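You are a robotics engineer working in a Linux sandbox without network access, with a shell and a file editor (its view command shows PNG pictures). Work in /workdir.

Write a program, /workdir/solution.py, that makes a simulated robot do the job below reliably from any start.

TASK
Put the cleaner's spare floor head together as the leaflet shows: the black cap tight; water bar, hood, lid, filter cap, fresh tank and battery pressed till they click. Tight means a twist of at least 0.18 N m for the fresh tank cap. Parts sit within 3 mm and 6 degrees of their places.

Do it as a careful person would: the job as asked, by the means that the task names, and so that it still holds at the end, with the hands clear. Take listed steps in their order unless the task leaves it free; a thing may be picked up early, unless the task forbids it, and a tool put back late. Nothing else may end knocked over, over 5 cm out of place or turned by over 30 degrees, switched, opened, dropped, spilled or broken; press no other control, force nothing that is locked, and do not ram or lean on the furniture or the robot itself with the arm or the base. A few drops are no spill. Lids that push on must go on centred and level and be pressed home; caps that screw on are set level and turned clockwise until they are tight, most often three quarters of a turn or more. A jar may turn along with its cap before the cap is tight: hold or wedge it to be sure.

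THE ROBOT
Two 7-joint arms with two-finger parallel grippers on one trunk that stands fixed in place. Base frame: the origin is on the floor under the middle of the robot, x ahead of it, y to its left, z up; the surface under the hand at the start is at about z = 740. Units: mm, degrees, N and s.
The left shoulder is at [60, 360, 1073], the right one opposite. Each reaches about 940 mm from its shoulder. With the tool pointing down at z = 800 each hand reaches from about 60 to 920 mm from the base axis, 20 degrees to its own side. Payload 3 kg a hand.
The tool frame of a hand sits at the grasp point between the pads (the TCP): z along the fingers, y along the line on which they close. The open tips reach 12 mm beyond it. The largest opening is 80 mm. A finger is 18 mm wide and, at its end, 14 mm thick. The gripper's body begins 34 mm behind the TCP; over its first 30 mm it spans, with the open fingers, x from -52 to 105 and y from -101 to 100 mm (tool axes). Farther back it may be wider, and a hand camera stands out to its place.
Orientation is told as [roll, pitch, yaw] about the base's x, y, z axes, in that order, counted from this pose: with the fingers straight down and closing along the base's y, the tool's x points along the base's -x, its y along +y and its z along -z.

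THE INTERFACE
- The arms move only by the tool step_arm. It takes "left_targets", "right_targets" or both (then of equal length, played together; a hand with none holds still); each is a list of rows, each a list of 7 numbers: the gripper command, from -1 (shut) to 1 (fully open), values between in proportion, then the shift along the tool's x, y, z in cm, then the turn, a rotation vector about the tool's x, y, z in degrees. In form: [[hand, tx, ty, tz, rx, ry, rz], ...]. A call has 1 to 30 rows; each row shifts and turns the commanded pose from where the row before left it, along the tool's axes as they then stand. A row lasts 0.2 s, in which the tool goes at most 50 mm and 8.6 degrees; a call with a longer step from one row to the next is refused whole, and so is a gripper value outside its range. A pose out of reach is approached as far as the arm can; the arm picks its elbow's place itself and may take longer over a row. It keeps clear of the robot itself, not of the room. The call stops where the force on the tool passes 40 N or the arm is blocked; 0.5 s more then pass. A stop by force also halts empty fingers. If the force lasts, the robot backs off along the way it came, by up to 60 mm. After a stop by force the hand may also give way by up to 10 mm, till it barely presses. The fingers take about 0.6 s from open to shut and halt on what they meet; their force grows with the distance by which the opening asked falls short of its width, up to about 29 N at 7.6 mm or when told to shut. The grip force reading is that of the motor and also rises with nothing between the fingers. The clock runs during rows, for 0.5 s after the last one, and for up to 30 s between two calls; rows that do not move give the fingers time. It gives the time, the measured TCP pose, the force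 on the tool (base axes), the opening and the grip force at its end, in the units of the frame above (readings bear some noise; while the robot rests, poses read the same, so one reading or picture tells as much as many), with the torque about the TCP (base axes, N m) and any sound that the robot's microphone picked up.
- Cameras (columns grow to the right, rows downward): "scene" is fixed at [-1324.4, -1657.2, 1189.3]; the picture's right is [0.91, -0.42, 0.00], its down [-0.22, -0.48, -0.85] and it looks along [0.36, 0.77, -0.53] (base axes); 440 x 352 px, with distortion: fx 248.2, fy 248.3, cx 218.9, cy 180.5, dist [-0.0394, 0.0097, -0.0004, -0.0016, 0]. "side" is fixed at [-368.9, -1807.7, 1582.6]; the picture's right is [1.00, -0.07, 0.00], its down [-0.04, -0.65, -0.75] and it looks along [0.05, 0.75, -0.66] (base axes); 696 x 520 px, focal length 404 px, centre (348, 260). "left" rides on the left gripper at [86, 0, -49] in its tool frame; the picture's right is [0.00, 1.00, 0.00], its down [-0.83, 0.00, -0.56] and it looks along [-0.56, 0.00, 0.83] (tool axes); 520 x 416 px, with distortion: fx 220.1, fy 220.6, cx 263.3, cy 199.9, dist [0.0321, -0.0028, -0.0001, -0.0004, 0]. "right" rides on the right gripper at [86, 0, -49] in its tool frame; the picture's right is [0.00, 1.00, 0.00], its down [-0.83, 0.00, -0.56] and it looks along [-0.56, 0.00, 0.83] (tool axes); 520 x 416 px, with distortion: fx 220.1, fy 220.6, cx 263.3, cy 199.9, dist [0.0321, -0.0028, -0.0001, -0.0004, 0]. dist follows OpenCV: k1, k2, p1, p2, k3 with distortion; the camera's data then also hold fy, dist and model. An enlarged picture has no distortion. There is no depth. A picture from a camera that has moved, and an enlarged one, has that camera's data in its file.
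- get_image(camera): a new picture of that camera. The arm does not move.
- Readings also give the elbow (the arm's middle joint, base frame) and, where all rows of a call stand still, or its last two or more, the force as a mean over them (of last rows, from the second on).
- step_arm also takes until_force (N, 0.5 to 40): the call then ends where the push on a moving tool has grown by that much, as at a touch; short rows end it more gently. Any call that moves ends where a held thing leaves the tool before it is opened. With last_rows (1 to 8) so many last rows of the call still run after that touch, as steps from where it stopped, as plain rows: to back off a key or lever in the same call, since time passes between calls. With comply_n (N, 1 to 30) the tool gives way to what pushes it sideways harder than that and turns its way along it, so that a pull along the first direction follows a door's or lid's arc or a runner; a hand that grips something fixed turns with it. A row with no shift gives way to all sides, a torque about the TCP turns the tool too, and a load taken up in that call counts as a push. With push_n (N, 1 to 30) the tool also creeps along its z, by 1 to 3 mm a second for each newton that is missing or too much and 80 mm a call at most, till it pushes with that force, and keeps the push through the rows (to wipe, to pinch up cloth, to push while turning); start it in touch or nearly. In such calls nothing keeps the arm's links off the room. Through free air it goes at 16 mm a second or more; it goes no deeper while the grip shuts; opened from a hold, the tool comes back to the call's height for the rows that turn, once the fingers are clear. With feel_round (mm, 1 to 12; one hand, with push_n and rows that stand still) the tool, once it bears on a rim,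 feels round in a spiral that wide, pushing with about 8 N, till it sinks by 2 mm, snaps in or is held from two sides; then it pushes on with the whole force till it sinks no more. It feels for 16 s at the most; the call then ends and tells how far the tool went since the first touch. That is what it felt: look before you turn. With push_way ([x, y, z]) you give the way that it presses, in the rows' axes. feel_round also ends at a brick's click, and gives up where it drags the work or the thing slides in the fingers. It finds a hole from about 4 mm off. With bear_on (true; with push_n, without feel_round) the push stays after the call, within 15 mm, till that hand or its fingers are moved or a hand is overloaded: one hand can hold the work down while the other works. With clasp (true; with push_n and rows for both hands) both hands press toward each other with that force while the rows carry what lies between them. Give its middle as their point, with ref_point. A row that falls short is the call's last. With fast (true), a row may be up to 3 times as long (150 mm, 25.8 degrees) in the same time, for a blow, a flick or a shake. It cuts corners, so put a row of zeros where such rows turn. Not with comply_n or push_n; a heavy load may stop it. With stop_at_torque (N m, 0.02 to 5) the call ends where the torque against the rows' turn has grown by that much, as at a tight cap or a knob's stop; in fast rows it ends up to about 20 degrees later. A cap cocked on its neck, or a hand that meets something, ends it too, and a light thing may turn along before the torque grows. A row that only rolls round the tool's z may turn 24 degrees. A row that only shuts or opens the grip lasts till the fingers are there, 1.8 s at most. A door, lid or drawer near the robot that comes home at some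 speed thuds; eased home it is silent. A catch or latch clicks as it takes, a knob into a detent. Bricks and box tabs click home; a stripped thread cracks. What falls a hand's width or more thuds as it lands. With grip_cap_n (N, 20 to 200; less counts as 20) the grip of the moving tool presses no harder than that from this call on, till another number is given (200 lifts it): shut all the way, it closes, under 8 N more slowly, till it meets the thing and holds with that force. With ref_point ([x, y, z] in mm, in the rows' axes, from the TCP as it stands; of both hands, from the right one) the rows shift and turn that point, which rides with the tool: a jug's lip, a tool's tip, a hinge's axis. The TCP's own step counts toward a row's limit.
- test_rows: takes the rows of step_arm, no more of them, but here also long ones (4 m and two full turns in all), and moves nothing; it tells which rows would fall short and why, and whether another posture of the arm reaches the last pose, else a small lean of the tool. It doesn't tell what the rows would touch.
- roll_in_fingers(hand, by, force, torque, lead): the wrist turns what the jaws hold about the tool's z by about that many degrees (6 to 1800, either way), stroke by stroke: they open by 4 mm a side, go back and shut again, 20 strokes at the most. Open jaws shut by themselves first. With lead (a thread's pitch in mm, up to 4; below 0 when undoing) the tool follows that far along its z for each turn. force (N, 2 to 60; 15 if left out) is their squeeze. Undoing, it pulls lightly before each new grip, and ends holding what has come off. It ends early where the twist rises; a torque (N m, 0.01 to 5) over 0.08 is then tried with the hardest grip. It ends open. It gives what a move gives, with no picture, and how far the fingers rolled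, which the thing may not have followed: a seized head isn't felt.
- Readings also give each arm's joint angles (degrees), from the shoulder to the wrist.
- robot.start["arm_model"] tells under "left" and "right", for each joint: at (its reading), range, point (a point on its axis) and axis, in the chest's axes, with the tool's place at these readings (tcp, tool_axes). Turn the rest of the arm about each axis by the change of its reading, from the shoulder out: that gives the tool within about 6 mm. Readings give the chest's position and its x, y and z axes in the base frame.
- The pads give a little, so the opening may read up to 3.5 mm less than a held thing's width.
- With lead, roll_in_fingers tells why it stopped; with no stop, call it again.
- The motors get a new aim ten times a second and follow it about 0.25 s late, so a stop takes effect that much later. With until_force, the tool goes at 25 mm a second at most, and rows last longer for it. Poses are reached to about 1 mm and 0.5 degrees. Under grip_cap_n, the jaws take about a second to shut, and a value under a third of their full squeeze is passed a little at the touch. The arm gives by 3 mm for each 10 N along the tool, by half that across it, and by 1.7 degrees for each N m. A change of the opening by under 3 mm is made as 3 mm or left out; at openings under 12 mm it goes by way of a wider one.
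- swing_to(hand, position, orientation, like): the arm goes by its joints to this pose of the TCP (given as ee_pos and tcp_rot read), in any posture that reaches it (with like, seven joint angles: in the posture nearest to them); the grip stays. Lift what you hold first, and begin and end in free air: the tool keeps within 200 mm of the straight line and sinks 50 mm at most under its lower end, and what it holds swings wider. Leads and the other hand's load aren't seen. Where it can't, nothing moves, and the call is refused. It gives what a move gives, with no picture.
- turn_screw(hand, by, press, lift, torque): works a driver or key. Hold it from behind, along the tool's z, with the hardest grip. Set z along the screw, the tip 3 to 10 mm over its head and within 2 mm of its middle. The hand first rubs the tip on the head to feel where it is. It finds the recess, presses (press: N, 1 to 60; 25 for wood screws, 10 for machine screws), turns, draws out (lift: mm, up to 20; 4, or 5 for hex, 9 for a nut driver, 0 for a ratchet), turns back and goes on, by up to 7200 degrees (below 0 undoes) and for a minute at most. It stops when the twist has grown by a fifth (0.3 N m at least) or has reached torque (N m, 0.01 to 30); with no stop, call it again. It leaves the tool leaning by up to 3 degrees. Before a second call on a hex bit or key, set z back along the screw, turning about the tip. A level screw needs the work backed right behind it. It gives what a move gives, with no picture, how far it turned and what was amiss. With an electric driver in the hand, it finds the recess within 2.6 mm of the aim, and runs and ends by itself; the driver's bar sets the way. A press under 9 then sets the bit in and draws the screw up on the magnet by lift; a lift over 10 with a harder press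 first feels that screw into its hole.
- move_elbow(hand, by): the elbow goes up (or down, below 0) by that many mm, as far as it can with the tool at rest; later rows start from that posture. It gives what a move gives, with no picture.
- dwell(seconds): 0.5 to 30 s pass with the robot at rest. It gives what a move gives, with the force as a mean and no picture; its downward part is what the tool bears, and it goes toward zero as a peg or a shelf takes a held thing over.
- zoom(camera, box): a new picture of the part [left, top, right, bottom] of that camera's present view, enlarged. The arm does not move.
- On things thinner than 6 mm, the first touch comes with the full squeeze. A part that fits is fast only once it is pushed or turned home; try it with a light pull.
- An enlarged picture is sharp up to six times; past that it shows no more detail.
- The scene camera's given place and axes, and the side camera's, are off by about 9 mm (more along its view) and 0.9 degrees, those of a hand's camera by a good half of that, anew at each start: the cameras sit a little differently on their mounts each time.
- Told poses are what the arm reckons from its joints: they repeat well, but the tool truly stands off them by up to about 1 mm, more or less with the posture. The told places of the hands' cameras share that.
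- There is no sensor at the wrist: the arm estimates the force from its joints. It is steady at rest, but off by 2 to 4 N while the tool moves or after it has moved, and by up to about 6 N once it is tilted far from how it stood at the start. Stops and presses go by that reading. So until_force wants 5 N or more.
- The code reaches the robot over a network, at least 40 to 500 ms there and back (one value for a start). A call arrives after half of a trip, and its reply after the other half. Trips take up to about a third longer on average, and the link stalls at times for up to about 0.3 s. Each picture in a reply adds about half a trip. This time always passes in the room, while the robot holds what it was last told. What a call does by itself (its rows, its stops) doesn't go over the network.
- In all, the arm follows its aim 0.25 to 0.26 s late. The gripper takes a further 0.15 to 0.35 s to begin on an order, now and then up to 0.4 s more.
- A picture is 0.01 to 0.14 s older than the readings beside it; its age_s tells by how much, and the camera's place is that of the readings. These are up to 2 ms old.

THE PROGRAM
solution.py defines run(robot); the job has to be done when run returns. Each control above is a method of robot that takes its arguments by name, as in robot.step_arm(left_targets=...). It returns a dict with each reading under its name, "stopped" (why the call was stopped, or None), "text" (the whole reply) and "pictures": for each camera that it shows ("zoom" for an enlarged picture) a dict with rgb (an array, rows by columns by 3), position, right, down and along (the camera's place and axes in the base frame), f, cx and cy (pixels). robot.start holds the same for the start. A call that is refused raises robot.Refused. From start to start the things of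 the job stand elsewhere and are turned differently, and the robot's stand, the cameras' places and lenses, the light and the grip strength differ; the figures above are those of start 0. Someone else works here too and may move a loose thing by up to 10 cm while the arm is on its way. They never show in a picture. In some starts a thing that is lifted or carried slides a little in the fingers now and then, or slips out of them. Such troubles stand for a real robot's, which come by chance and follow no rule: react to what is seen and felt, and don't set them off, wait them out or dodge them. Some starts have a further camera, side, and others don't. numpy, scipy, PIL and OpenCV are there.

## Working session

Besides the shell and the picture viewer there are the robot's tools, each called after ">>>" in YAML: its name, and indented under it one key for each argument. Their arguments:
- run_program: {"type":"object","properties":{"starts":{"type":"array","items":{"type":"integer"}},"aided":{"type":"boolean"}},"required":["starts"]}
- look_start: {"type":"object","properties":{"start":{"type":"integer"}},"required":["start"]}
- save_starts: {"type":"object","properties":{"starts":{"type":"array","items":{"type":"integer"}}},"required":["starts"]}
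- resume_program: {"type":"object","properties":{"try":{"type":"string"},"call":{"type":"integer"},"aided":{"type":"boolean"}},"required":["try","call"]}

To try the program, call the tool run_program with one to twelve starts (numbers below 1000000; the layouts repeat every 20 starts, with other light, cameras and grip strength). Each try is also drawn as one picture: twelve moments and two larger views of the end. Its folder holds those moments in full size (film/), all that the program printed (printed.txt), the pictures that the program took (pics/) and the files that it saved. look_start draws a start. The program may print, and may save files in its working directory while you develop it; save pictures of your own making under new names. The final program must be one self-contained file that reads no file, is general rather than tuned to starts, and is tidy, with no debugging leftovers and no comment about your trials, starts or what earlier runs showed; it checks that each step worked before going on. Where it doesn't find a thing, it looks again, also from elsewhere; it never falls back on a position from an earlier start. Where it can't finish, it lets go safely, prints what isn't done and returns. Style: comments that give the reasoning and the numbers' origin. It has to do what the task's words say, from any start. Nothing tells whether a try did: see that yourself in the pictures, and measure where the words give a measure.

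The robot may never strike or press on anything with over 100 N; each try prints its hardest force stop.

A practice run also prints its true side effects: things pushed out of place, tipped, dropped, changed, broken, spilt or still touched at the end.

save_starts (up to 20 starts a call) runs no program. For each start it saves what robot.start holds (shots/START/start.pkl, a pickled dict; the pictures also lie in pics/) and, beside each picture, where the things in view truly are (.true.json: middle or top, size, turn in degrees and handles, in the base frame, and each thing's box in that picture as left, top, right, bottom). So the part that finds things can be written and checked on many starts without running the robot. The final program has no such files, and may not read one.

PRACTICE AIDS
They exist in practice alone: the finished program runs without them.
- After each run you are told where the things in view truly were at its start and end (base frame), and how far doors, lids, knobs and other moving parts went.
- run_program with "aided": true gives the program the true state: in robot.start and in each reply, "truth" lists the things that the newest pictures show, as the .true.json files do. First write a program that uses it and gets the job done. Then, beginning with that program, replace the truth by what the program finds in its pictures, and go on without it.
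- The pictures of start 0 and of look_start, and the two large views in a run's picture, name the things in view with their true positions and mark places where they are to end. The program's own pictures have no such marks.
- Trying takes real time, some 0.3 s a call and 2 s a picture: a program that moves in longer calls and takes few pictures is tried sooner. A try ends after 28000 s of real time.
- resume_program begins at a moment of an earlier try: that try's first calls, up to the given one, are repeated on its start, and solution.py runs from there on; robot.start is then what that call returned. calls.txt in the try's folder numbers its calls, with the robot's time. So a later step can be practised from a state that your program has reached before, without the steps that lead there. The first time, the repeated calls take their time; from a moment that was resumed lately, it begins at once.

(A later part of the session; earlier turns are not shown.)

```bash
cd /workdir && cat dev/job.py
```

```text
from see import *
from types import SimpleNamespace as NS
I3=np.eye(3); UP=np.array([0,0,1.])
def say(*a): print(*a)
def show(T): return np.round(np.r_[T[:3,3],rotvec(T[:3,:3])],1)
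def debug(tag,v,items): pass
def grip(point,across,width,pitches=(0,),gap=7,cost=0):
    return [NS(tool=pose(point,turn('z',{'y':0,'x':90}[across]+flip)@DOWN@turn('y',p)),width=width,gap=gap,cost=cost+abs(p)/30) for p in pitches for flip in(0,180)]
def Kind(name,fold,grips,mouth,drop=(0,),press=None,rests=()):
    return NS(name=name,fold=fold,grips=grips,mouth=mouth,drop=drop,press=press,rests=[I3,*rests])
LEAN=(0,-15,15,-30,30)
KINDS=dict(
 chassis=Kind('chassis',1,[],0),leaflet=Kind('leaflet',1,[],0),
 hood=Kind('hood',1,grip((0,0,36.5),'y',20,LEAN),16,press=(0,0,38)),
 bar=Kind('water bar',2,grip((0,0,27.5),'y',14.2,LEAN[:3]),11,press=(0,0,24)),
 roller=Kind('roller',2,grip((0,0,8),'y',46,gap=6),32,drop=(13,15,17)),
 basket=Kind('basket',2,grip((0,0,60),'y',9.8,LEAN[:3]),76),
 float=Kind('float',0,grip((0,0,20),'y',32),72,drop=(36,45)),
 foam=Kind('foam',0,grip((0,0,24),'y',34.6),12.3,drop=(2,)),
 comb=Kind('comb',2,grip((0,0,30),'y',8,gap=6),10,drop=(5,7)),
 sieve=Kind('sieve',0,grip((0,0,24),'y',32.8),15,drop=(4.5,)),
 vent=Kind('filter cap',0,grip((0,0,21),'y',49.4),22,press=(0,0,27)),
 fresh=Kind('fresh tank',1,grip((0,0,64),'x',51.4,LEAN),18,press=(0,12,70),rests=[turn('y',90),turn('y',-90)]),
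 battery=Kind('battery',2,grip((0,0,51),'y',60.2),14,drop=(17.5,),press=(0,0,48)),
 lid=Kind('lid',2,grip((0,0,28),'y',41.8)+grip((0,0,28),'x',41.8),6,press=(0,0,27)),
 dirty=Kind('dirty tank',2,grip((0,0,70),'x',56,LEAN),18),
 cap=Kind('black cap',0,grip((0,0,21),'y',42),22),
 wheel=Kind('wheel',2,grip((0,0,20.5),'x',16,gap=9),14,drop=(4,7,10,13,16)))
STEPS=[('wheel',(92,116,22.5)),('wheel',(-92,116,22.5)),('roller',(68,-102,25)),('roller',(-68,-102,25)),('comb',(68,-67,22)),('comb',(-68,-67,22)),('bar',(0,-38,24)),('hood',(0,-94,38)),
  ('dirty',(92,32,22)),('basket',(92,32,26)),('float',(92,32,29.8)),('lid',(92,32,94)),('foam',(92,32,109)),('vent',(92,32,109.5)),('fresh',(-92,32,22)),('sieve',(-92,9,94.2)),('cap',(-92,9,94)),('battery',(0,14,22))]
class Part:
    def __init__(s,key): s.key=key; s.kind=KINDS[key]; s.model=MODELS[key]; s.pose=None; s.seat=None
    def points(s,every=1): return apply(s.pose,s.model.skin[::every])
class Retry(Exception): pass
def twins(key,T):
    if key in('wheel','roller'):
        x=T[:3,0]; y=unit(np.cross(UP,x)); T=pose(T[:3,3],np.c_[x,y,np.cross(x,y)])
    return [T@pose(R=turn('z',a)) for a in np.linspace(0,360,KINDS[key].fold or 24,False)]
def clearance(tool,opening,P,enough=10):
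    B=hand_boxes(opening); low=apply(tool,B[:,[0,1,2],CORNERS])[...,2].min()
    Q=apply(inv(tool),P[P[:,2]>low-enough]); Q=Q[(Q[:,2]<12+enough)&(abs(Q[:,1])<102+enough)&(abs(Q[:,0]-30)<85+enough)]; best=min(enough,low-TABLE-4)
    for b in B:
        q=Q[(Q[:,2]<b[2,1]+enough)&(Q[:,2]>b[2,0]-enough)]
        if len(q): d=np.maximum(b[:,0]-q,q-b[:,1]); best=min(best,np.where(d.max(1)>0,np.linalg.norm(np.maximum(d,0),axis=1),d.max(1)).min())
    return best
def lifted(T,dz): return shift(T,UP*dz)
class Job:
    def __init__(s,robot):
        s.rig=Rig(robot); s.arms=s.rig.arms; s.parts=[Part(k) for k in KINDS for _ in range(2 if k in('wheel','roller','comb') else 1)]; s.chassis=s.parts[0]
    def cloud(s,but=(),near=None,radius=230):
        P=np.concatenate([p.points(1 if p.key=='leaflet' else 3) for p in s.parts if p.pose is not None and p not in but]+[np.zeros((0,3))])
        return P if near is None else P[np.linalg.norm(P[:,:2]-near[:2],axis=1)<radius]
    def set_chassis(s,T):
        s.chassis.pose=T
        for p in s.parts:
            if p.seat is not None: p.pose=T@p.seat
    # ---- moving
    def park(s,arm):
        T=pose((400,500 if arm.name=='left' else -500,1080),DOWN)
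        if np.linalg.norm(arm.pose[:3,3]-T[:3,3])>20: s.travel(arm,T)
    def use(s,arm):
        for other in s.arms:
            if other is not arm: s.park(other)
    def travel(s,arm,goal):
        start=arm.pose; held=arm.holds; P=s.cloud([held.part] if held else ()); a,b=start[:3,3],goal[:3,3]
        load=apply(held.pose,held.part.model.skin[::20]) if held else np.zeros((0,3))
        body=np.r_[hand_boxes(80)[:,[0,1,2],CORNERS].reshape(-1,3),load]
        reach=np.linalg.norm(body[:,:2],axis=1); d=b[:2]-a[:2]
        off=np.linalg.norm(P[:,:2]-a[:2]-np.clip((P[:,:2]-a[:2])@d/(d@d+1e-6),0,1)[:,None]*d,axis=1)
        z=TABLE+60
        if np.linalg.norm(d)>15 or np.linalg.norm(rotvec(start[:3,:3].T@goal[:3,:3]))>10:
            for T in(start,goal):
                Q=body@T[:3,:3].T
                for q in np.r_[Q[:104:1],Q[104::10]]:
                    near=off<np.linalg.norm(q[:2])+15
                    z=max(z,(P[near,2].max() if near.any() else TABLE)+20-q[2])
        way=[lifted(T,z-T[2,3]) for T in(start,goal) if T[2,3]<z-1]
        r=arm.go(*way,goal,goal,step=35)
        if r['stopped']: raise Retry('move stopped: '+str(r['stopped']))
        if np.linalg.norm(arm.pose[:3,3]-b)>8: raise Retry('out of reach')
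    def reachable(s,arm,T):
        back=15*unit((arm.points[0]-T[:3,3])*[1,1,0])
        for _ in range(20):
            if arm.solve(shift(T,-back)) is not None: break
            T=shift(T,back)
        return T
    def look(s,arm,P=None):
        box=None
        if P is not None:
            arm.lens.T=arm.pose@arm.mount; uv=np.clip(arm.lens.project(P),0,arm.lens.size); lo,hi=uv.min(0),uv.max(0)
            size=arm.lens.size*np.clip(((hi-lo+20)/arm.lens.size).max(),.2,1)
            if size[0]<.85*arm.lens.size[0]: corner=np.clip((lo+hi-size)/2,0,arm.lens.size-size); box=[*corner,*(corner+size)]
        v=arm.view(box); hand_mask(v,arm.pose,arm.read('grip_width')); return v
    def calibrate(s,arm):
        shots=[]
        for opening,boxes in((20,[(135,216,385,416)]),(80,[(0,216,250,416),(270,216,520,416)])):
            arm.grip(opening); shots+=[(arm.view(b),arm.read('grip_width')) for b in boxes]
        arm.mount,q=find_mount(shots); say('mount',arm.name,show(inv(MOUNT)@arm.mount),round(q,2))
    def survey(s):
        views=[]
        for arm,spots in zip(s.arms,([(480,100),(690,100),(690,450),(480,450)],[(480,-250),(690,-250)])):
            s.use(arm)
            for k,(x,y) in enumerate(spots):
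                R=turn('y',24)@DOWN; s.travel(arm,s.reachable(arm,pose([x,y,1110]-R@MOUNT[:3,3],R)))
                if k==0: s.calibrate(arm)
                v=s.look(arm); views.append(v)
                if k==0: arm.cast=v.cast=white_balance(v)
        s.find(s.parts,views,(230,-560),(1020,700))
        for v in views: debug('survey',v,[(p.model,p.pose) for p in s.parts if p.pose is not None])
    def find(s,parts,views,lo,hi):
        sweep=Sweep(views,lo,hi); maps={}
        for p in parts: p.pose=None
        for p in parts:
            m=p.model; free=np.ones(sweep.shape,np.uint8)
            for q in s.parts:
                if q.pose is not None: cv2.fillConvexPoly(free,cv2.convexHull(((q.points(7)[:,1::-1]-sweep.lo[::-1])/sweep.cell).round().astype(np.int32)),0)
            if p.key not in maps: maps[p.key]=[sweep.scan(m,R,TABLE+{'chassis':8,'leaflet':0}.get(p.key,3),*((100,-90) if p.key=='leaflet' else (360 if k or p.kind.fold==1 else 180 if p.kind.fold else 0,))) for k,R in enumerate(p.kind.rests)]
            S=np.array([x*free for x,_ in maps[p.key]]); top=S.max(); found=[]
            for _ in range(3):
                r,i,j=np.unravel_index(S.argmax(),S.shape); s0=S[r,i,j]; T=maps[p.key][r][1](i,j); S[r,max(i-4,0):i+5,max(j-4,0):j+5]=0
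                if s0<=.6*top: break
                for T in([T,T@pose(R=turn('z',180))] if p.key=='hood' else [T]):
                    G,q=fit([(m,T)],views,(3,3,2,1.5,1.5,min(10,300/np.linalg.norm(m.hi-m.mid))),8,.6); T=G@T; h=hue_match(m,T,views); found.append((q*(h+.2)*s0**.5,T))
            if found: score,p.pose=max(found,key=lambda f:f[0]); p.score=score
        say('found',*[f'{p.key}:{p.score:.2f}' for p in parts if p.pose is not None])
    # ---- planning
    def effort(s,arm,T,hover):
        q=arm.solve(T)
        if q is None or arm.solve(lifted(T,hover),q) is None: return None
        return (max(0,np.linalg.norm(T[:2,3]-arm.points[0,:2])-550)/150)**2+(abs(q[6]-arm.range[6].mean())/160)**4
    def best_pose(s,arm,options,hover):
        best=(np.inf,None)
        for cost,T in sorted(options,key=lambda o:o[0]):
            if cost>=best[0]: break
            e=s.effort(arm,T,hover)
            if e is not None and cost+e<best[0]: best=(cost+e,T)
        return best
    def rate(s,tools,opening,P,least):
        out=[]
        for T in tools:
            c=clearance(T,opening,P) if T[2,2]<-.4 else -9
            if c>least: out.append((12/(c-least+.5),T))
        return out
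    def plan(s,parts,seat):
        plans=[]
        for p in parts:
            P,Q=s.cloud([p],p.pose[:3,3]),s.cloud([p],seat[:3,3])
            for g in p.kind.grips[::1 if p.kind.fold==1 else 2]:
                places=[(c+.3*(d-p.kind.drop[0]),T) for d in p.kind.drop for c,T in s.rate([lifted(T@g.tool,d) for T in twins(p.key,seat)],g.width+6,Q,0)]
                for gap in(g.gap,3.5):
                    picks=s.rate([T@g.tool for T in twins(p.key,p.pose)],g.width+2*gap,P,.5)
                    for arm in s.arms if picks and places else ():
                        (a,pick),(b,place)=s.best_pose(arm,picks,90),s.best_pose(arm,places,p.kind.mouth+40)
                        if np.isfinite(a+b): plans.append(NS(cost=a+b+g.cost+(g.gap-gap),part=p,grip=g,opening=min(80,g.width+2*gap),arm=arm,pick=pick,place=place,drop=place[2,3]-(seat@g.tool)[2,3]))
        if not plans: raise Retry('no grasp')
        return min(plans,key=lambda x:x.cost)
    # ---- doing
    def lower(s,arm,T,force=8):
        r=arm.go(T,step=5,until_force=force); return arm.pose[2,3]-T[2,3]
    def pick(s,plan):
        arm,p,g=plan.arm,plan.part,plan.grip; s.use(arm); arm.opening=80
        in_part=inv(p.pose)@plan.pick
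        s.travel(arm,lifted(plan.pick,75))
        v=s.look(arm); G,q=fit([(p.model,p.pose)],[v],(3,3,1,1,1,3),8,.3,s.cloud([p],p.pose[:3,3])); T=G@p.pose; h=hue_match(p.model,T,[v])
        say(' seen',show(T@inv(p.pose)@pose(p.pose[:3,3]))-np.r_[p.pose[:3,3],0,0,0],round(q,2),round(h,2)); debug('pick '+p.key,v,[(p.model,T)])
        if q<.3 or h<.25: raise Retry('part is gone')
        p.pose=T; goal=T@in_part
        x=goal[:3,0]; y=unit(np.cross(goal[:3,2],x)*[1,1,0]); x=unit(x-y*(x@y)); goal=pose(goal[:3,3],np.c_[x,y,np.cross(x,y)])
        arm.opening=plan.opening; arm.go(lifted(goal,60))
        if s.lower(arm,goal)>4: arm.go(lifted(goal,75)); raise Retry('fingers met something')
        arm.grip(g.width-4 if p.key=='foam' else 0); arm.grip(arm.opening)
        if abs(arm.read('grip_width')+1.5-g.width)>4 and p.key!='foam':
            arm.grip(plan.opening); arm.go(lifted(goal,75)); raise Retry('wrong width')
        held=inv(arm.pose)@T; held[1,3]-=apply(held,in_part[:3,3])[1]
        arm.holds=NS(part=p,pose=held,grip=g)
        arm.go(lifted(arm.pose,30),step=10)
    def aim(s,arm,seat,drop):
        h=arm.holds; now=arm.pose@h.pose; key=h.part.key
        if key in('wheel','roller'): 
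            T=max(twins(key,seat),key=lambda T:T[:3,0]@now[:3,0]); a,b=now[:3,0],T[:3,0]
        elif not h.part.kind.fold: T=seat; a,b=now[:3,2],T[:3,2]
        else: return lifted(max(twins(key,seat),key=lambda T:T[:3,0]@now[:3,0]),drop)@inv(h.pose)
        return lifted(pose(T[:3,3],spin(np.degrees(np.cross(a,b)))@now[:3,:3]),drop)@inv(h.pose)
    def refit(s,v,around,but=()):
        built=[p for p in s.parts if (p is s.chassis or p.seat is not None) and p not in but]
        G,q=fit([(p.model,p.pose) for p in built],[v],(2,2,.7,.2,.2,1),6,.2,s.cloud((),around),pivot=around)
        s.set_chassis(G@s.chassis.pose); debug('assembly',v,[(p.model,p.pose) for p in built]); return G,q
    def place(s,plan,seat):
        arm,p=plan.arm,plan.part; h=arm.holds; k=p.kind; hover=max(k.mouth-plan.drop,0)+18
        s.travel(arm,lifted(plan.place,hover))
        for _ in range(3):
            world=s.chassis.pose@seat; tool=arm.pose; p.pose=tool@h.pose
            v=s.look(arm,np.r_[p.points(20),world[:3,3]+(CORNERS-.5)*[110,110,0]])
            G,q=fit([(p.model,p.pose)],[v],(2,.4,1.5,1,3,1),7,.2,s.cloud([p],world[:3,3]),tool[:3,:3],tool[:3,3]); T=p.pose=G@p.pose
            debug('hover '+p.key,v,[(p.model,T)]); G,c=s.refit(v,world[:3,3]); C=s.chassis.pose
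            say(' held',show(inv(tool)@T@inv(h.pose)),round(q,2),'seat',show(inv(world)@C@seat),round(c,2))
            h.pose=inv(tool)@T; goal=s.aim(arm,C@seat,plan.drop)
            arm.go(lifted(goal,hover-13),step=10)
            if np.linalg.norm((goal-tool)[:2,3])<4: break
        arm.go(lifted(goal,hover-15))
        short=s.lower(arm,goal); say(' short',round(short,1),'off',np.round((arm.pose-goal)[:2,3],1))
        return goal,short
    def release(s,arm):
        h=arm.holds; arm.grip(h.grip.width+7); arm.grip(h.grip.width+7); arm.holds=None
    def check(s,arm,p,seat):
        arm.opening=80; world=s.chassis.pose@seat; p.pose=world; m=p.model; top=apply(world,[0,0,m.hi[2]]); P=s.cloud((),top)
        long=0 if m.hi[0]>m.hi[1]+1 else 90
        yaws=[long+90,long-90] if p.kind.fold and p.key!='wheel' else range(0,360,30)
        options=[(np.linalg.norm(rotvec(R@arm.pose[:3,:3].T))/100,pose(top+UP*75,R)) for a in yaws for R in[world[:3,:3]@turn('z',a)@DOWN]]
        T=s.best_pose(arm,[o for o in options if clearance(o[1],80,P)>5],0)[1]
        s.travel(arm,T if T is not None else lifted(arm.pose,25))
        v=s.look(arm,np.r_[p.points(20),world[:3,3]+(CORNERS-.5)*[110,110,0]])
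        G,c=s.refit(v,world[:3,3]); world=p.pose=s.chassis.pose@seat
        G,q=fit([(m,world)],[v],(.5,.5,3,2,2,2),8,.2,s.cloud([p],world[:3,3])); T=G@world
        say(' check',show(inv(world)@T),round(q,2),'chassis',round(c,2)); debug('check '+p.key,v,[(m,T)])
        p.seat=seat
    def press(s,arm,p,seat):
        world=s.chassis.pose@seat; p.pose=world; spot=apply(world,p.kind.press); P=s.cloud([p],spot)
        tools=[pose(spot,turn('z',a)@DOWN@turn('y',b))@pose((0,0,-12)) for a in range(0,360,10) for b in(0,)]
        T=s.best_pose(arm,s.rate(tools,0,P,0),40)[1]; say(' press clear',clearance(T,0,P))
        arm.opening=0; s.travel(arm,lifted(T,20)); arm.grip(0); say(' touch',s.lower(arm,lifted(T,-3))-3)
        arm.send([[0]*6]*10,push_n=28); say(' pressed',round(arm.pose[2,3]-T[2,3],1)); arm.go(lifted(arm.pose,30),step=10)
    def install(s,key,at):
        seat=pose(at); plan=s.plan([p for p in s.parts if p.key==key and p.seat is None],s.chassis.pose@seat); arm,p=plan.arm,plan.part
        say(key,arm.name,'cost',round(plan.cost,1),'pick',plan.pick[:3,3].round(),'open',plan.opening,'drop',round(plan.drop,1),'clear',round(clearance(plan.pick,plan.opening,s.cloud([p])),1),round(clearance(plan.place,plan.grip.width+6,s.cloud([p])),1))
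        s.pick(plan); goal,short=s.place(plan,seat)
        if p.kind.press and plan.drop<1:
            arm.send([[0]*6]*10,push_n=28); say(' pressed',round(arm.pose[2,3]-goal[2,3],1))
        if key=='cap':
            for _ in range(2): r=s.rig.call('roll_in_fingers',hand=arm.name,by=720,force=25,torque=.35,lead=3); say(r['text'][-900:],arm.read('torque'))
        s.release(arm); arm.go(lifted(arm.pose,45),step=10)
        if p.kind.press and plan.drop>=1: s.press(arm,p,seat)
        s.check(arm,p,seat)
```

```bash
cd /workdir && cat dev/harness.py dev/rec.py dev/ov.py dev/data.py dev/t_survey.py dev/vw.py; ls runs/013_start18 | head -50; ls runs/013_start18 | wc -l; cat runs/013_start18/printed.txt | head -30
```

```text
"""practice harness: records calls and overlays"""
import sys,os,pickle,traceback,time; sys.path.insert(0,'/workdir/dev')
import numpy as np,cv2
np.set_printoptions(suppress=True,precision=2,linewidth=200)
from rec import Rec
def attach(job,robot,verbose=1):
    rb=Rec(robot,verbose); n=[0]
    def debug(tag,v,items):
        im=None
        for k,(m,T) in enumerate(items): im=job.draw(v,m,T,im,col=(0,0,255) if k==0 or len(items)>2 else (0,255,255))
        cv2.putText(im,f'{n[0]} #{rb.n} {tag}',(3,14),0,.5,(255,255,255),1); rb.log[-1].setdefault('fits',[]).append((tag,v.T,[([k for k in job.MODELS if job.MODELS[k] is m][0],T) for m,T in items])); cv2.imwrite(f'ov_{n[0]:03d}.jpg',im); n[0]+=1
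    job.debug=debug
    t0=time.time()
    def say(*a):
        print(*a,file=rb.file,flush=True)
        if verbose: print(*a)
    job.say=say; rb.clock=lambda:round(time.time()-t0)
    return rb

def save_state(J,rb):
    pickle.dump(dict(now={k:v for k,v in J.rig.now.items() if k!='pictures'},pictures=rb.start['pictures'],parts=[{k:v for k,v in vars(p).items() if k not in('kind','model')} for p in J.parts],arms=[(a.mount,a.cast,a.opening) for a in J.arms],n=rb.n),open(f'state_{rb.n}.pkl','wb'))
    print(f'[state {rb.n}, {rb.clock()} s]',file=rb.file)
def load_state(job,rb,path):
    import glob; S=pickle.load(open(glob.glob('/workdir/runs/'+path)[0],'rb')); rb.start={**S['now'],**rb.start,'pictures':S['pictures']}; rb.state.update(S['now']); rb.n=S['n']; J=job.Job(rb)
    for p,d in zip(J.parts,S['parts']): vars(p).update(d)
    for a,x in zip(J.arms,S['arms']): a.mount,a.cast,a.opening=x
    return J
"""recording wrapper round the robot, for practice only"""
import pickle,time,sys
class Rec:
    def __init__(s,robot,verbose=True):
        s._r=robot; s.start=robot.start; s.Refused=robot.Refused; s.log=[]; s.tag=''; s.state={k:v for k,v in robot.start.items() if k not in('pictures','text')}; s.verbose=verbose; s.n=0; s.file=open('moves.txt','w')
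    def __getattr__(s,name):
        f=getattr(s._r,name)
        def call(**a):
            r=f(**a); s.n+=1
            s.state.update({k:v for k,v in r.items() if k not in('pictures','text')})
            if name in('get_image','zoom'):
                h=a['camera']; st=s.state
                s.log.append(dict(hand=h,tag=s.tag,pic=r['pictures']['zoom' if name=='zoom' else h],zoom=name=='zoom',box=a.get('box'),call=s.n,truth=r.get('truth'),
                   **({k:st[h+'_'+v] for k,v in dict(pos='ee_pos',rot='tcp_rot',w='grip_width',q='joint angles').items()} if h in('left','right') else {}),
                   both={g:(st[g+'_ee_pos'],st[g+'_tcp_rot']) for g in('left','right')}))
            elif name!='test_rows':
                h=a.get('hand') or ('left' if 'left_targets' in a else 'right')
                extra=[l for l in r['text'].split('\n') if not l.startswith(('time_s','left_','right_','chest','left joints','right joints')) and l.strip()]
                opt={k:v for k,v in a.items() if 'targets' not in k and k!='hand'}
                s.out(bool(opt or extra or r['stopped']),f"   #{s.n} {r['time_s']:.0f}s {name[:4]} {h[0]} {r[h+'_ee_pos']} {r[h+'_tcp_rot']} F{r[h+'_force']} w{r[h+'_grip_width']} g{r[h+'_finger_force']}",opt or '',('STOP '+str(r['stopped'])) if r['stopped'] else '',*extra, ('q'+str([round(x) for x in r[h+'_joint angles']])) if s.verbose==3 else '')
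            return r
        return call
    def out(s,loud,*a):
        print(*a,file=s.file,flush=True)
        if loud and s.verbose>1: print(*a)
    def save(s): pickle.dump(s.log,open('recs.pkl','wb'))
import sys,glob,cv2; sys.path.insert(0,'/workdir/dev')
from vw import montage
d=glob.glob('/workdir/runs/'+sys.argv[1]+'*')[0]; F=sorted(glob.glob(d+'/**/ov_*.jpg',recursive=True)); N=len(F)
montage([cv2.imread(F[i]) for i in eval(sys.argv[2])],int(sys.argv[3]) if len(sys.argv)>3 else 3,'/workdir/dev/t.png',float(sys.argv[4]) if len(sys.argv)>4 else 1)
import glob,pickle,sys; sys.path.insert(0,'/workdir/dev')
from arm import *
from vw import montage,bright
RUNS={int(p.split('start')[1]):p for p in sorted(glob.glob('/workdir/runs/00[89]_start*'))}
def recs(n): return pickle.load(open((RUNS[n] if isinstance(n,int) else glob.glob('/workdir/runs/'+n+'*')[0])+'/recs.pkl','rb'))
def truth(n):
    import json
    return json.load(open(f'/workdir/shots/{n%20}/pics/000_left.true.json'))['things']
def vec(T): return np.round(np.r_[T[:3,3],rotvec(T[:3,:3])],2)
def tool(r): return pose(r['pos'],turn('xyz',r['rot'])@DOWN)
np.set_printoptions(suppress=True,precision=2,linewidth=200)
NOM=pose((86,0,-49),turn('xyz',[-34.23,0,90]))
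def view(r,D=np.eye(4),local=False):
    v=View(r['pic']); v.told=NOM if local else tool(r)@NOM; v.T=v.told@D; v.hand=r['hand']; v.grp=r['tag']; v.rec=r; return v
from data import *
from see import *
import time
SEG,DD=pickle.load(open('dev/cal_finger.pkl','rb')); GT=pickle.load(open('dev/gt.pkl','rb'))
I=np.eye(3)
REST=dict(chassis=[(I,360)],leaflet=[(I,100)],hood=[(I,360)],bar=[(I,180)],roller=[(I,180)],basket=[(I,180)],float=[(I,0)],foam=[(I,0)],comb=[(I,180)],sieve=[(I,0)],vent=[(I,0)],fresh=[(I,360),(turn('y',90),360),(turn('y',-90),360)],battery=[(I,180)],lid=[(I,180)],dirty=[(I,180)],cap=[(I,0)],wheel=[(I,180)])
ims=[];ST={};OUT={}
for n in eval(sys.argv[1]):
    V=[view(r,DD[n,r['hand']]) for r in recs(n) if r['tag'][0]=='s']
    for v in V: hand_mask(v,tool(v.rec),80); v.cast=white_balance(v)
    t0=time.time(); sw=Sweep(V,(250,-520),(900,680)); free=np.ones(sw.shape,np.uint8); found=[]
    for k,rests in REST.items():
        m=MODELS[k]; t=time.time(); maps=[sw.scan(m,R,{'chassis':748,'leaflet':740}.get(k,743),p,-90 if k=='leaflet' else 0) for R,p in rests]; t1=time.time()-t
        for cnt in range(2 if k in('wheel','roller','comb') else 1):
            S=np.array([s*free for s,_ in maps]); C=[]
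            for _ in range(3):
                r,i,j=np.unravel_index(S.argmax(),S.shape); s0=S[r,i,j]; T=maps[r][1](i,j); S[r,max(i-4,0):i+5,max(j-4,0):j+5]=0
                if C and s0<.5*C[0][1]: break
                for T in ([T,T@pose(R=turn('z',180))] if k=='hood' else [T]):
                    T,p=fit(m,T,V,(3,3,2,1.5,1.5,min(10,300/np.linalg.norm(m.hi-m.mid))),8,.6)
                    h=hue_match(m,T,V); C.append((p*(h+.2)*s0**.5,s0,p,h,T))
            C.sort(key=lambda c:-c[0]); T=C[0][-1]; found.append((k,T))
            ij=((apply(T,m.skin)[:,:2]-sw.lo)/sw.cell).round().astype(np.int32)[:,::-1]; cv2.fillConvexPoly(free,cv2.convexHull(ij.copy()),0)
            err=[np.linalg.norm(G[:3,3]-T[:3,3]) for g,G in GT[n] if g==k]
            ST.setdefault(k,[]).append([*C[0][:4],max([c[0] for c in C if np.linalg.norm(c[-1][:3,3]-T[:3,3])>15]+[0])/C[0][0] if cnt or k not in('wheel','roller','comb') else 0])
            if (err and min(err)>3 and k!='chassis') or (k=='leaflet' and n==119): print(n,f'{k:8s}',*[np.array(c[1:4]) for c in C],'err',np.round(min(err+[999]),1),vec(T))
    OUT[n]=found
    for v in (V[3],V[5]):
        im=None
        for k,T in found: im=draw(v,MODELS[k],T,im)
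        im[~v.free]//=2; ims.append(im[:330,60:460])
montage(ims,6,'dev/t.png',.85)
for k,a in ST.items(): print(f'{k:8s}',np.min(a,0)[:4],np.median(a,0)[:4],np.max(a,0)[4].round(2))
pickle.dump(OUT,open('dev/found.pkl','wb'))
import pickle,sys,cv2,numpy as np
def montage(ims,cols,out,sc=1):
    if sc!=1: ims=[cv2.resize(i,None,fx=sc,fy=sc,interpolation=cv2.INTER_CUBIC if sc>1 else cv2.INTER_AREA) for i in ims]
    H=max(i.shape[0] for i in ims);W=max(i.shape[1] for i in ims)
    R=-(-len(ims)//cols)
    o=np.zeros((R*H,cols*W,3),np.uint8)
    for k,i in enumerate(ims): o[k//cols*H:k//cols*H+i.shape[0],k%cols*W:k%cols*W+i.shape[1]]=i
    cv2.imwrite(out,o)
def bright(rgb,g=.6):
    return (255*(rgb[:,:,::-1]/255.)**g).astype(np.uint8).copy()
if __name__=='__main__':
    R=pickle.load(open(sys.argv[1]+'/recs.pkl','rb'))
    ids=eval(sys.argv[2]); cols=int(sys.argv[3]); sc=float(sys.argv[4]) if len(sys.argv)>4 else 1
    ims=[]
    for i in ids:
        im=bright(R[i]['pic']['rgb']); cv2.putText(im,f"{i} {R[i]['tag']}",(3,14),0,.5,(0,255,255),1); ims.append(im)
    montage(ims,cols,'dev/t.png',sc)
calls.txt
film
film.png
moves.txt
ov_000.jpg
ov_001.jpg
ov_002.jpg
ov_003.jpg
ov_004.jpg
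ov_005.jpg
ov_006.jpg
ov_007.jpg
ov_008.jpg
ov_009.jpg
ov_010.jpg
ov_011.jpg
ov_012.jpg
ov_013.jpg
ov_014.jpg
ov_015.jpg
ov_016.jpg
ov_017.jpg
ov_018.jpg
ov_019.jpg
ov_020.jpg
ov_021.jpg
ov_022.jpg
ov_023.jpg
ov_024.jpg
ov_025.jpg
ov_026.jpg
ov_027.jpg
ov_028.jpg
ov_029.jpg
ov_030.jpg
ov_031.jpg
ov_032.jpg
ov_033.jpg
ov_034.jpg
ov_035.jpg
ov_036.jpg
ov_037.jpg
ov_038.jpg
ov_039.jpg
ov_040.jpg
ov_041.jpg
ov_042.jpg
ov_043.jpg
ov_044.jpg
ov_045.jpg
123
```

```bash
cd /workdir && grep -v '^   #' runs/013_start18/moves.txt | cut -c1-200
```

```text
mount left [ 0.5 -2.2 -0.9  0.1  0.2 -0.4] 0.89
mount right [-0.9 -1.1 -3.7  0.  -0.3  0.8] 0.87
found chassis:0.34 leaflet:0.35 hood:0.36 bar:0.60 roller:0.52 roller:0.51 basket:0.23 float:0.57 foam:0.67 comb:0.37 comb:0.36 sieve:0.43 vent:0.42 fresh:0.33 battery:0.33 lid:0.35 dirty:0.30 cap:0.3
[state 24, 45 s]
wheel left cost 6.3 pick [682. 417. 787.] open 34 drop 10.0 clear 9.1 5.7
 seen [-0.41  0.56  0.21 -0.5  -0.   -1.  ] 0.49 0.81
 held [ 1.1  0.1 -0.1  0.4 -0.8  0. ] 0.67 seat [ 0.1 -0.5 -0.2 -0.  -0.  -0.1] 0.68
 short 0.3 off [-0.   0.1]
 check [ 0.3 -0.6  1.   0.1  0.5  0.2] 0.62 chassis 0.73
[state 42, 87 s]
wheel left cost 4.7 pick [681. 363. 787.] open 34 drop 7.0 clear 8.1 6.0
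 seen [-0.31  0.25 -0.15 -0.7  -0.   -1.9 ] 0.54 0.77
 held [ 0.7  0.1 -0.6 -1.3 -0.5  0.1] 0.69 seat [-0.4 -0.4  0.5 -0.1  0.1 -0.1] 0.66
 short 0.2 off [ 0.  -0.3]
 check [ 0.5 -0.7  0.5  0.3  0.3 -0.2] 0.63 chassis 0.69
[state 59, 117 s]
roller left cost 4.3 pick [515. 353. 775.] open 58 drop 17.0 clear 9.7 5.9
 seen [-0.64  0.17  0.56 -0.1  -0.   -0.2 ] 0.6 0.88
 held [ 0.7  0.   0.2 -0.   0.4 -0. ] 0.56 seat [-0.1 -0.5  0.8  0.2 -0.1 -0.1] 0.61
 short -0.1 off [ 0.1 -0.3]
 check [0.5 0.2 0.4 1.4 0.2 0.2] 0.54 chassis 0.6
[state 76, 144 s]
roller left cost 4.3 pick [438. 355. 774.] open 58 drop 17.0 clear 10 5.9
 seen [-0.47 -0.25  0.79 -0.    0.   -0.1 ] 0.65 0.89
 held [ 0.8  0.  -1.2 -0.1  0.4 -0. ] 0.5 seat [-0.3 -0.4  0.5  0.2 -0.   0. ] 0.62
 short -0.6 off [ 0.6 -0.2]
 check [ 0.6 -0.   1.   0.7  0.7  0.4] 0.61 chassis 0.63
[state 93, 167 s]
comb left cost 5.3 pick [577. 354. 773.] open 20 drop 7.0 clear 10 3.0
 seen [-1.23 -0.84  0.55  0.9   0.1  -0.  ] 0.58 0.7
 held [-0.3 -0.1 -0.9 -0.2 -0.2 -0.2] 0.71 seat [-0.2 -0.2  0.4  0.1  0.1  0. ] 0.61
 short 0.5 off [0.4 0. ]
 check [-0.5  0.4 -0.1  0.3 -0.2 -0.1] 0.71 chassis 0.54
[state 110, 193 s]
comb left cost 5.2 pick [619. 353. 772.] open 20 drop 7.0 clear 10 3.0
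 seen [-1.16 -1.    0.96  1.    0.1  -0.1 ] 0.62 0.72
 held [-0.2 -0.2 -1.2 -0.4 -0.2  0.1] 0.69 seat [-0.2  0.2  0.  -0.2 -0.1 -0.1] 0.65
 short -0.4 off [ 0.5 -0.1]
 check [-0.1  0.3  0.1  0.6  0.  -0. ] 0.69 chassis 0.55
[state 127, 219 s]
bar right cost 4.4 pick [ 401. -222.  769.] open 28.2 drop 0.0 clear 10 3.5
 seen [ 0.44 -0.17  2.36 -1.   -0.5   0.3 ] 0.61 0.93
 held [-0.  -0.2  0.7  0.  -0.5  0.1] 0.63 seat [-0.3 -0.5  0.4 -0.2  0.1 -0.2] 0.49
 short 7.7 off [-0.6  0. ]
 pressed 0.3
 check [-0.1 -0.2  1.  -1.4  0.1 -0. ] 0.65 chassis 0.57
[state 146, 256 s]
hood left cost 2.3 pick [562. 493. 781.] open 34 drop 0.0 clear 10 10
 seen [-0.58  0.68 -0.78 -1.2   0.2  -0.1 ] 0.72 0.78
 held [ 1.5 -0.2 -1.4 -0.1 -0.   0.3] 0.6 seat [-0.1  0.7 -0.4  0.2 -0.  -0.1] 0.5
 short 4.9 off [-0.1  0.8]
 pressed 3.7
 check [ 0.6 -0.3  1.5 -0.1  0.1  0.3] 0.58 chassis 0.5
[state 165, 293 s]
dirty right cost 3.0 pick [ 653. -125.  814.] open 70 drop 0.0 clear 10 10
 seen [-0.67  0.17  0.12 -0.5  -0.1   0.5 ] 0.4 0.79
 held [-0.4 -0.  -0.2 -1.  -0.2  0.5] 0.51 seat [-0.1  0.1 -0.4 -0.2  0.1  0.2] 0.55
 short 0.1 off [ 0.1 -0.4]
 check [ 1.1 -0.7 -1.  -0.5 -1.1  0.3] 0.49 chassis 0.49
[state 183, 327 s]
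basket right cost 2.8 pick [ 675. -301.  805.] open 23.8 drop 0.0 clear 10 10
 seen [ 0.1   0.81  0.2   0.6  -0.3   0.4 ] 0.56 0.94
 held [ 0.2  0.  -0.3 -0.4  0.1  0.1] 0.5 seat [-0.1 -0.4 -0.  -0.4  0.3 -0. ] 0.44
 short 0.1 off [-0.  0.]
 check [ 0.2 -0.7 -0.3 -0.1  0.2 -0.1] 0.65 chassis 0.47
[state 200, 363 s]
float right cost 4.4 pick [ 481. -201.  764.] open 46 drop 36.0 clear 8.3 3.8
 seen [-0.11  0.15 -0.38  0.1  -0.4   0.1 ] 0.62 0.94
 held [-0.5  0.  -0.3 -0.1 -0.2 -0. ] 0.72 seat [ 0.2 -0.3 -0.3 -0.   0.3  0.1] 0.38
 short 0.6 off [-0.   0.4]
 check [ 0.  -0.2  0.9  0.1 -0.1 -0. ] 0.81 chassis 0.47
[state 217, 397 s]
lid right cost 2.5 pick [ 547. -315.  772.] open 55.8 drop 0.0 clear 10 10
 seen [-0.    0.09  0.65  0.1  -0.5  -0.5 ] 0.61 0.86
 held [ 0.2  0.1 -0.5 -0.4  0.1 -0.3] 0.63 seat [ 0.4  0.6  0.6 -0.3  0.4  0.1] 0.46
 short 1.2 off [0.1 0.3]
 pressed -0.8
 check [-0.2  0.7  0.4 -0.1  0.1 -0. ] 0.57 chassis 0.51
[state 235, 445 s]
foam right cost 5.8 pick [ 474. -136.  768.] open 48.6 drop 2.0 clear 10 2.2
 seen [-0.96  0.85 -0.36  0.1   0.3   0.  ] 0.68 0.92
 held [-1.5  0.4  0.5 -1.   0.3 -0. ] 0.47 seat [-0.4  0.3 -0.2 -0.3 -0.2  0. ] 0.51
 short 0.3 off [0.5 0.4]
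 check [ 0.1 -0.8 -0.   0.4 -0.1 -0.6] 0.66 chassis 0.49
[state 252, 480 s]
vent right cost 3.4 pick [ 544. -130.  765.] open 63.4 drop 0.0 clear 7.8 6.9
 seen [0.63 0.56 0.28 0.2  0.9  0.1 ] 0.74 0.82
 held [ 0.2 -0.  -0.2 -0.6  0.5 -0. ] 0.85 seat [0.3 0.2 0.3 0.2 0.  0. ] 0.46
 short 1.2 off [ 0.1 -0.1]
 pressed -0.0
 check [ 0.2  0.1 -0.4  0.3  0.1  0.2] 0.8 chassis 0.48
[state 270, 529 s]
fresh right cost 4.3 pick [ 663. -214.  809.] open 65.4 drop 0.0 clear 10 10
 seen [-0.53  1.01 -0.16  0.5   0.   -0.1 ] 0.73 0.68
 held [-0.2  0.  -0.2  0.3  0.2 -0. ] 0.63 seat [ 0.6 -0.1 -0.   0.   0.  -0.2] 0.58
 short 1.4 off [-0.5  0.4]
 pressed 0.3
 check [ 0.3  0.1  0.1  0.5 -0.3  0.1] 0.64 chassis 0.55
[state 288, 571 s]
sieve right cost 5.6 pick [ 477. -266.  768.] open 46.8 drop 4.5 clear 10 3.4
 seen [ 0.38  1.27 -0.61 -0.1   0.1  -0.  ] 0.58 0.8
 held [ 0.8  0.   0.9 -0.5 -0.4  0. ] 0.55 seat [-0.2 -0.  -0.2  0.2  0.  -0.1] 0.6
 short -0.2 off [-0.6 -0.1]
 check [ 0.4 -0.3  1.8  0.9 -0.7 -0.2] 0.65 chassis 0.53
[state 305, 598 s]
cap left cost 3.2 pick [681. 305. 765.] open 56 drop 0.0 clear 8.7 7.3
 seen [-1.06  1.05  0.08  0.9  -0.4  -0.3 ] 0.71 0.3
 held [ 1.5 -0.  -1.6  0.3 -0.   0. ] 0.59 seat [-0.4 -0.4 -0.4  0.5 -0.3 -0.2] 0.42
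 short 10.0 off [-0.   0.3]
time_s: 522.0
left_ee_pos: [542.9, 180.1, 863.2]
left_tcp_rot: [-0.5, 0.0, -25.2]
left_force: [0.6, 0.2, -0.5]
left_torque: [0.08, 0.1, -0.07]
left_grip_width: 40.9
left_finger_force: 23.5
left_joint angles: [48.5, 16.6, -27.1, 134.1, 15.3, 32.0, -15.8]
left_elbow: [194.9, 263.9, 1355.0]
right_ee_pos: [400.2, -499.5, 1082.1]
right_tcp_rot: [-0.3, 0.0, 0.1]
right_force: [-0.9, 0.3, 0.7]
right_torque: [-0.1, -0.15, -0.34]
right_grip_width: 79.9
right_finger_force: 0.0
right_joint angles: [-52.2, -36.9, 27.0, 148.3, 17.0, 66.3, -37.1]
right_elbow: [9.1, -234.0, 1370.2]
chest position: [0.0, 0.2, 1073.2]
chest axes: [[1.0, 0.0, 0.0], [0.0, 1.0, 0.0], [0.0, 0.0, 1.0]]
fingers rolled: 130.0
strokes: 3
stopped: it has come off its thread and is still held [0.08, 0.1, -0.07]
time_s: 540.8
left_ee_pos: [543.4, 180.2, 861.0]
left_tcp_rot: [0.1, -0.2, 144.5]
left_force: [-0.2, 1.6, 0.4]
left_torque: [0.05, 0.16, 0.06]
left_grip_width: 40.9
left_finger_force: 23.6
left_joint angles: [6.2, 15.6, 13.6, 134.2, -7.0, 31.1, -190.2]
left_elbow: [219.1, 322.8, 1356.0]
right_ee_pos: [400.2, -499.5, 1082.1]
right_tcp_rot: [-0.3, 0.0, 0.1]
right_force: [-0.4, 0.5, 0.6]
right_torque: [-0.11, -0.14, -0.28]
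right_grip_width: 79.9
right_finger_force: 0.1
right_joint angles: [-52.2, -36.9, 27.0, 148.3, 17.0, 66.3, -37.1]
right_elbow: [9.1, -234.0, 1370.2]
chest position: [0.0, 0.2, 1073.2]
chest axes: [[1.0, 0.0, 0.0], [0.0, 1.0, -0.0001], [0.0, 0.0001, 1.0]]
heard: pop
fingers rolled: 370.0
strokes: 3
stopped: it has come off its thread and is still held [0.05, 0.16, 0.06]
 check [-0.  -0.1  4.8 -1.4 -0.3 -0.2] 0.68 chassis 0.52
[state 325, 721 s]
battery left cost 7.1 pick [ 564. -198.  795.] open 74.2 drop 17.5 clear 10 2.5
 seen [-0.27  0.35 -0.28  0.2   0.6  -0.3 ] 0.74 0.57
 held [-0.7  0.1 -0.5  0.2 -0.7  0.1] 0.64 seat [-0.4 -0.3  1.   0.2 -0.4 -0.1] 0.51
 short -0.0 off [-0.1  0.2]
 press clear 10
 touch 7.604803943770435
 pressed 0.3
 check [ 0.1  0.2  0.8 -0.   0.4  0.1] 0.74 chassis 0.6
[state 347, 774 s]
```

```bash
cd /workdir && grep -E 'push_n|heard|STOP|roll' runs/013_start18/moves.txt | cut -c1-700
```

```text
found chassis:0.34 leaflet:0.35 hood:0.36 bar:0.60 roller:0.52 roller:0.51 basket:0.23 float:0.57 foam:0.67 comb:0.37 comb:0.36 sieve:0.43 vent:0.42 fresh:0.33 battery:0.33 lid:0.35 dirty:0.30 cap:0.37 wheel:0.28 wheel:0.24
roller left cost 4.3 pick [515. 353. 775.] open 58 drop 17.0 clear 9.7 5.9
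roller left cost 4.3 pick [438. 355. 774.] open 58 drop 17.0 clear 10 5.9
   #140 217s step r [494.5, 88.2, 800.4] [-1.5, 0.3, 89.7] F[-0.2, -0.8, -0.8] w13.2 g35.8 {'until_force': 8} STOP stopped in row 3 (right hand): the force on the tool changed by as much as was asked; the commanded pose now lies on the row's line, as far along as the tool got stopped in row 3 (right hand): the force on the tool changed by as much as was asked; the commanded pose now lies on the row's line, as far along as the tool got 
   #141 220s step r [495.0, 88.1, 793.0] [-1.4, 0.2, 89.8] F[-11.3, -11.0, 26.5] w13.2 g35.4 {'push_n': 28}  heard: snap 
   #159 253s step l [439.4, 87.4, 818.8] [0.0, 0.1, -90.0] F[-0.3, 1.0, 0.4] w19.5 g35.9 {'until_force': 8} STOP stopped in row 4 (left hand): the force on the tool changed by as much as was asked; the commanded pose now lies on the row's line, as far along as the tool got stopped in row 4 (left hand): the force on the tool changed by as much as was asked; the commanded pose now lies on the row's line, as far along as the tool got 
   #160 255s step l [439.0, 87.9, 817.6] [0.1, 0.1, -90.0] F[-7.6, 9.0, 26.5] w19.5 g36.1 {'push_n': 28}  heard: snap 
   #229 363s step r [565.2, -3.9, 863.7] [0.1, 0.0, 89.3] F[0.1, 0.8, 1.6] w41.2 g35.8 {'until_force': 8} STOP stopped in row 2 (right hand): the force on the tool changed by as much as was asked; the commanded pose now lies on the row's line, as far along as the tool got stopped in row 2 (right hand): the force on the tool changed by as much as was asked; the commanded pose now lies on the row's line, as far along as the tool got 
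   #230 366s step r [565.7, -2.7, 861.7] [0.1, -0.6, 89.4] F[-7.7, -3.0, 26.6] w41.2 g35.7 {'push_n': 28}  heard: snap 
   #240 382s step r [473.3, -134.7, 766.9] [0.0, -0.7, 150.2] F[0.4, -0.1, 1.3] w30.4 g3.1  STOP stopped in row 1 (right hand): the held thing left the tool; the commanded pose is now the measured one stopped in row 1 (right hand): the held thing left the tool; the commanded pose is now the measured one 
   #265 418s step r [565.8, -2.9, 870.4] [-0.3, -1.1, 59.9] F[-4.5, -4.6, 26.4] w48.5 g35.5 {'push_n': 28}  heard: snap 
   #282 445s step r [565.2, 180.2, 828.4] [0.2, -0.1, 0.1] F[0.7, -0.7, 0.7] w50.5 g36.2 {'until_force': 8} STOP stopped in row 5 (right hand): the force on the tool changed by as much as was asked; the commanded pose now lies on the row's line, as far along as the tool got stopped in row 5 (right hand): the force on the tool changed by as much as was asked; the commanded pose now lies on the row's line, as far along as the tool got 
   #283 447s step r [565.1, 180.2, 827.3] [0.0, -0.3, 0.0] F[-10.0, -10.7, 28.5] w50.5 g36.0 {'push_n': 28}  heard: snap 
   #318 506s step l [542.7, 179.9, 864.1] [0.0, -0.1, -75.4] F[-0.7, -1.1, -0.3] w40.9 g36.1 {'until_force': 8} STOP stopped in row 5 (left hand): the force on the tool changed by as much as was asked; the commanded pose now lies on the row's line, as far along as the tool got stopped in row 5 (left hand): the force on the tool changed by as much as was asked; the commanded pose now lies on the row's line, as far along as the tool got 
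   #319 522s roll l [542.9, 180.1, 863.2] [-0.5, 0.0, -25.2] F[0.6, 0.2, -0.5] w40.9 g23.5 {'by': 720, 'force': 25, 'torque': 0.35, 'lead': 3} STOP it has come off its thread and is still held fingers rolled: 130.0 strokes: 3 stopped: it has come off its thread and is still held 
fingers rolled: 130.0
   #320 541s roll l [543.4, 180.2, 861.0] [0.1, -0.2, 144.5] F[-0.2, 1.6, 0.4] w40.9 g23.6 {'by': 720, 'force': 25, 'torque': 0.35, 'lead': 3} STOP it has come off its thread and is still held heard: pop fingers rolled: 370.0 strokes: 3 stopped: it has come off its thread and is still held 
heard: pop
fingers rolled: 370.0
   #321 542s step l [543.5, 180.1, 860.9] [0.0, -0.3, 144.5] F[-1.5, -0.4, -0.2] w48.8 g0.1   heard: snap 
   #343 576s step l [547.8, 88.7, 830.4] [0.2, 0.3, -50.2] F[-0.2, 0.4, -0.6] w0.0 g24.8 {'until_force': 8} STOP stopped in row 5 (left hand): the force on the tool changed by as much as was asked; the commanded pose now lies on the row's line, as far along as the tool got stopped in row 5 (left hand): the force on the tool changed by as much as was asked; the commanded pose now lies on the row's line, as far along as the tool got 
   #344 578s step l [546.0, 92.5, 823.1] [0.2, 0.7, -50.0] F[-13.9, 13.6, 29.7] w0.0 g24.4 {'push_n': 28}  heard: snap 
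   #345 579s step l [547.2, 91.2, 823.0] [0.3, 0.9, -49.9] F[-0.4, -0.9, 2.8] w9.9 g0.1  STOP stopped in row 2 (left hand): the force on the tool passed its limit at 40 N (the readings are from after the stop); the commanded pose is now the measured one stops so far: 1, the hardest at 40 N stopped in row 2 (left hand): the force on the tool passed its limit at 40 N (the readings are from after the stop); the commanded pose is now the measured one 
```

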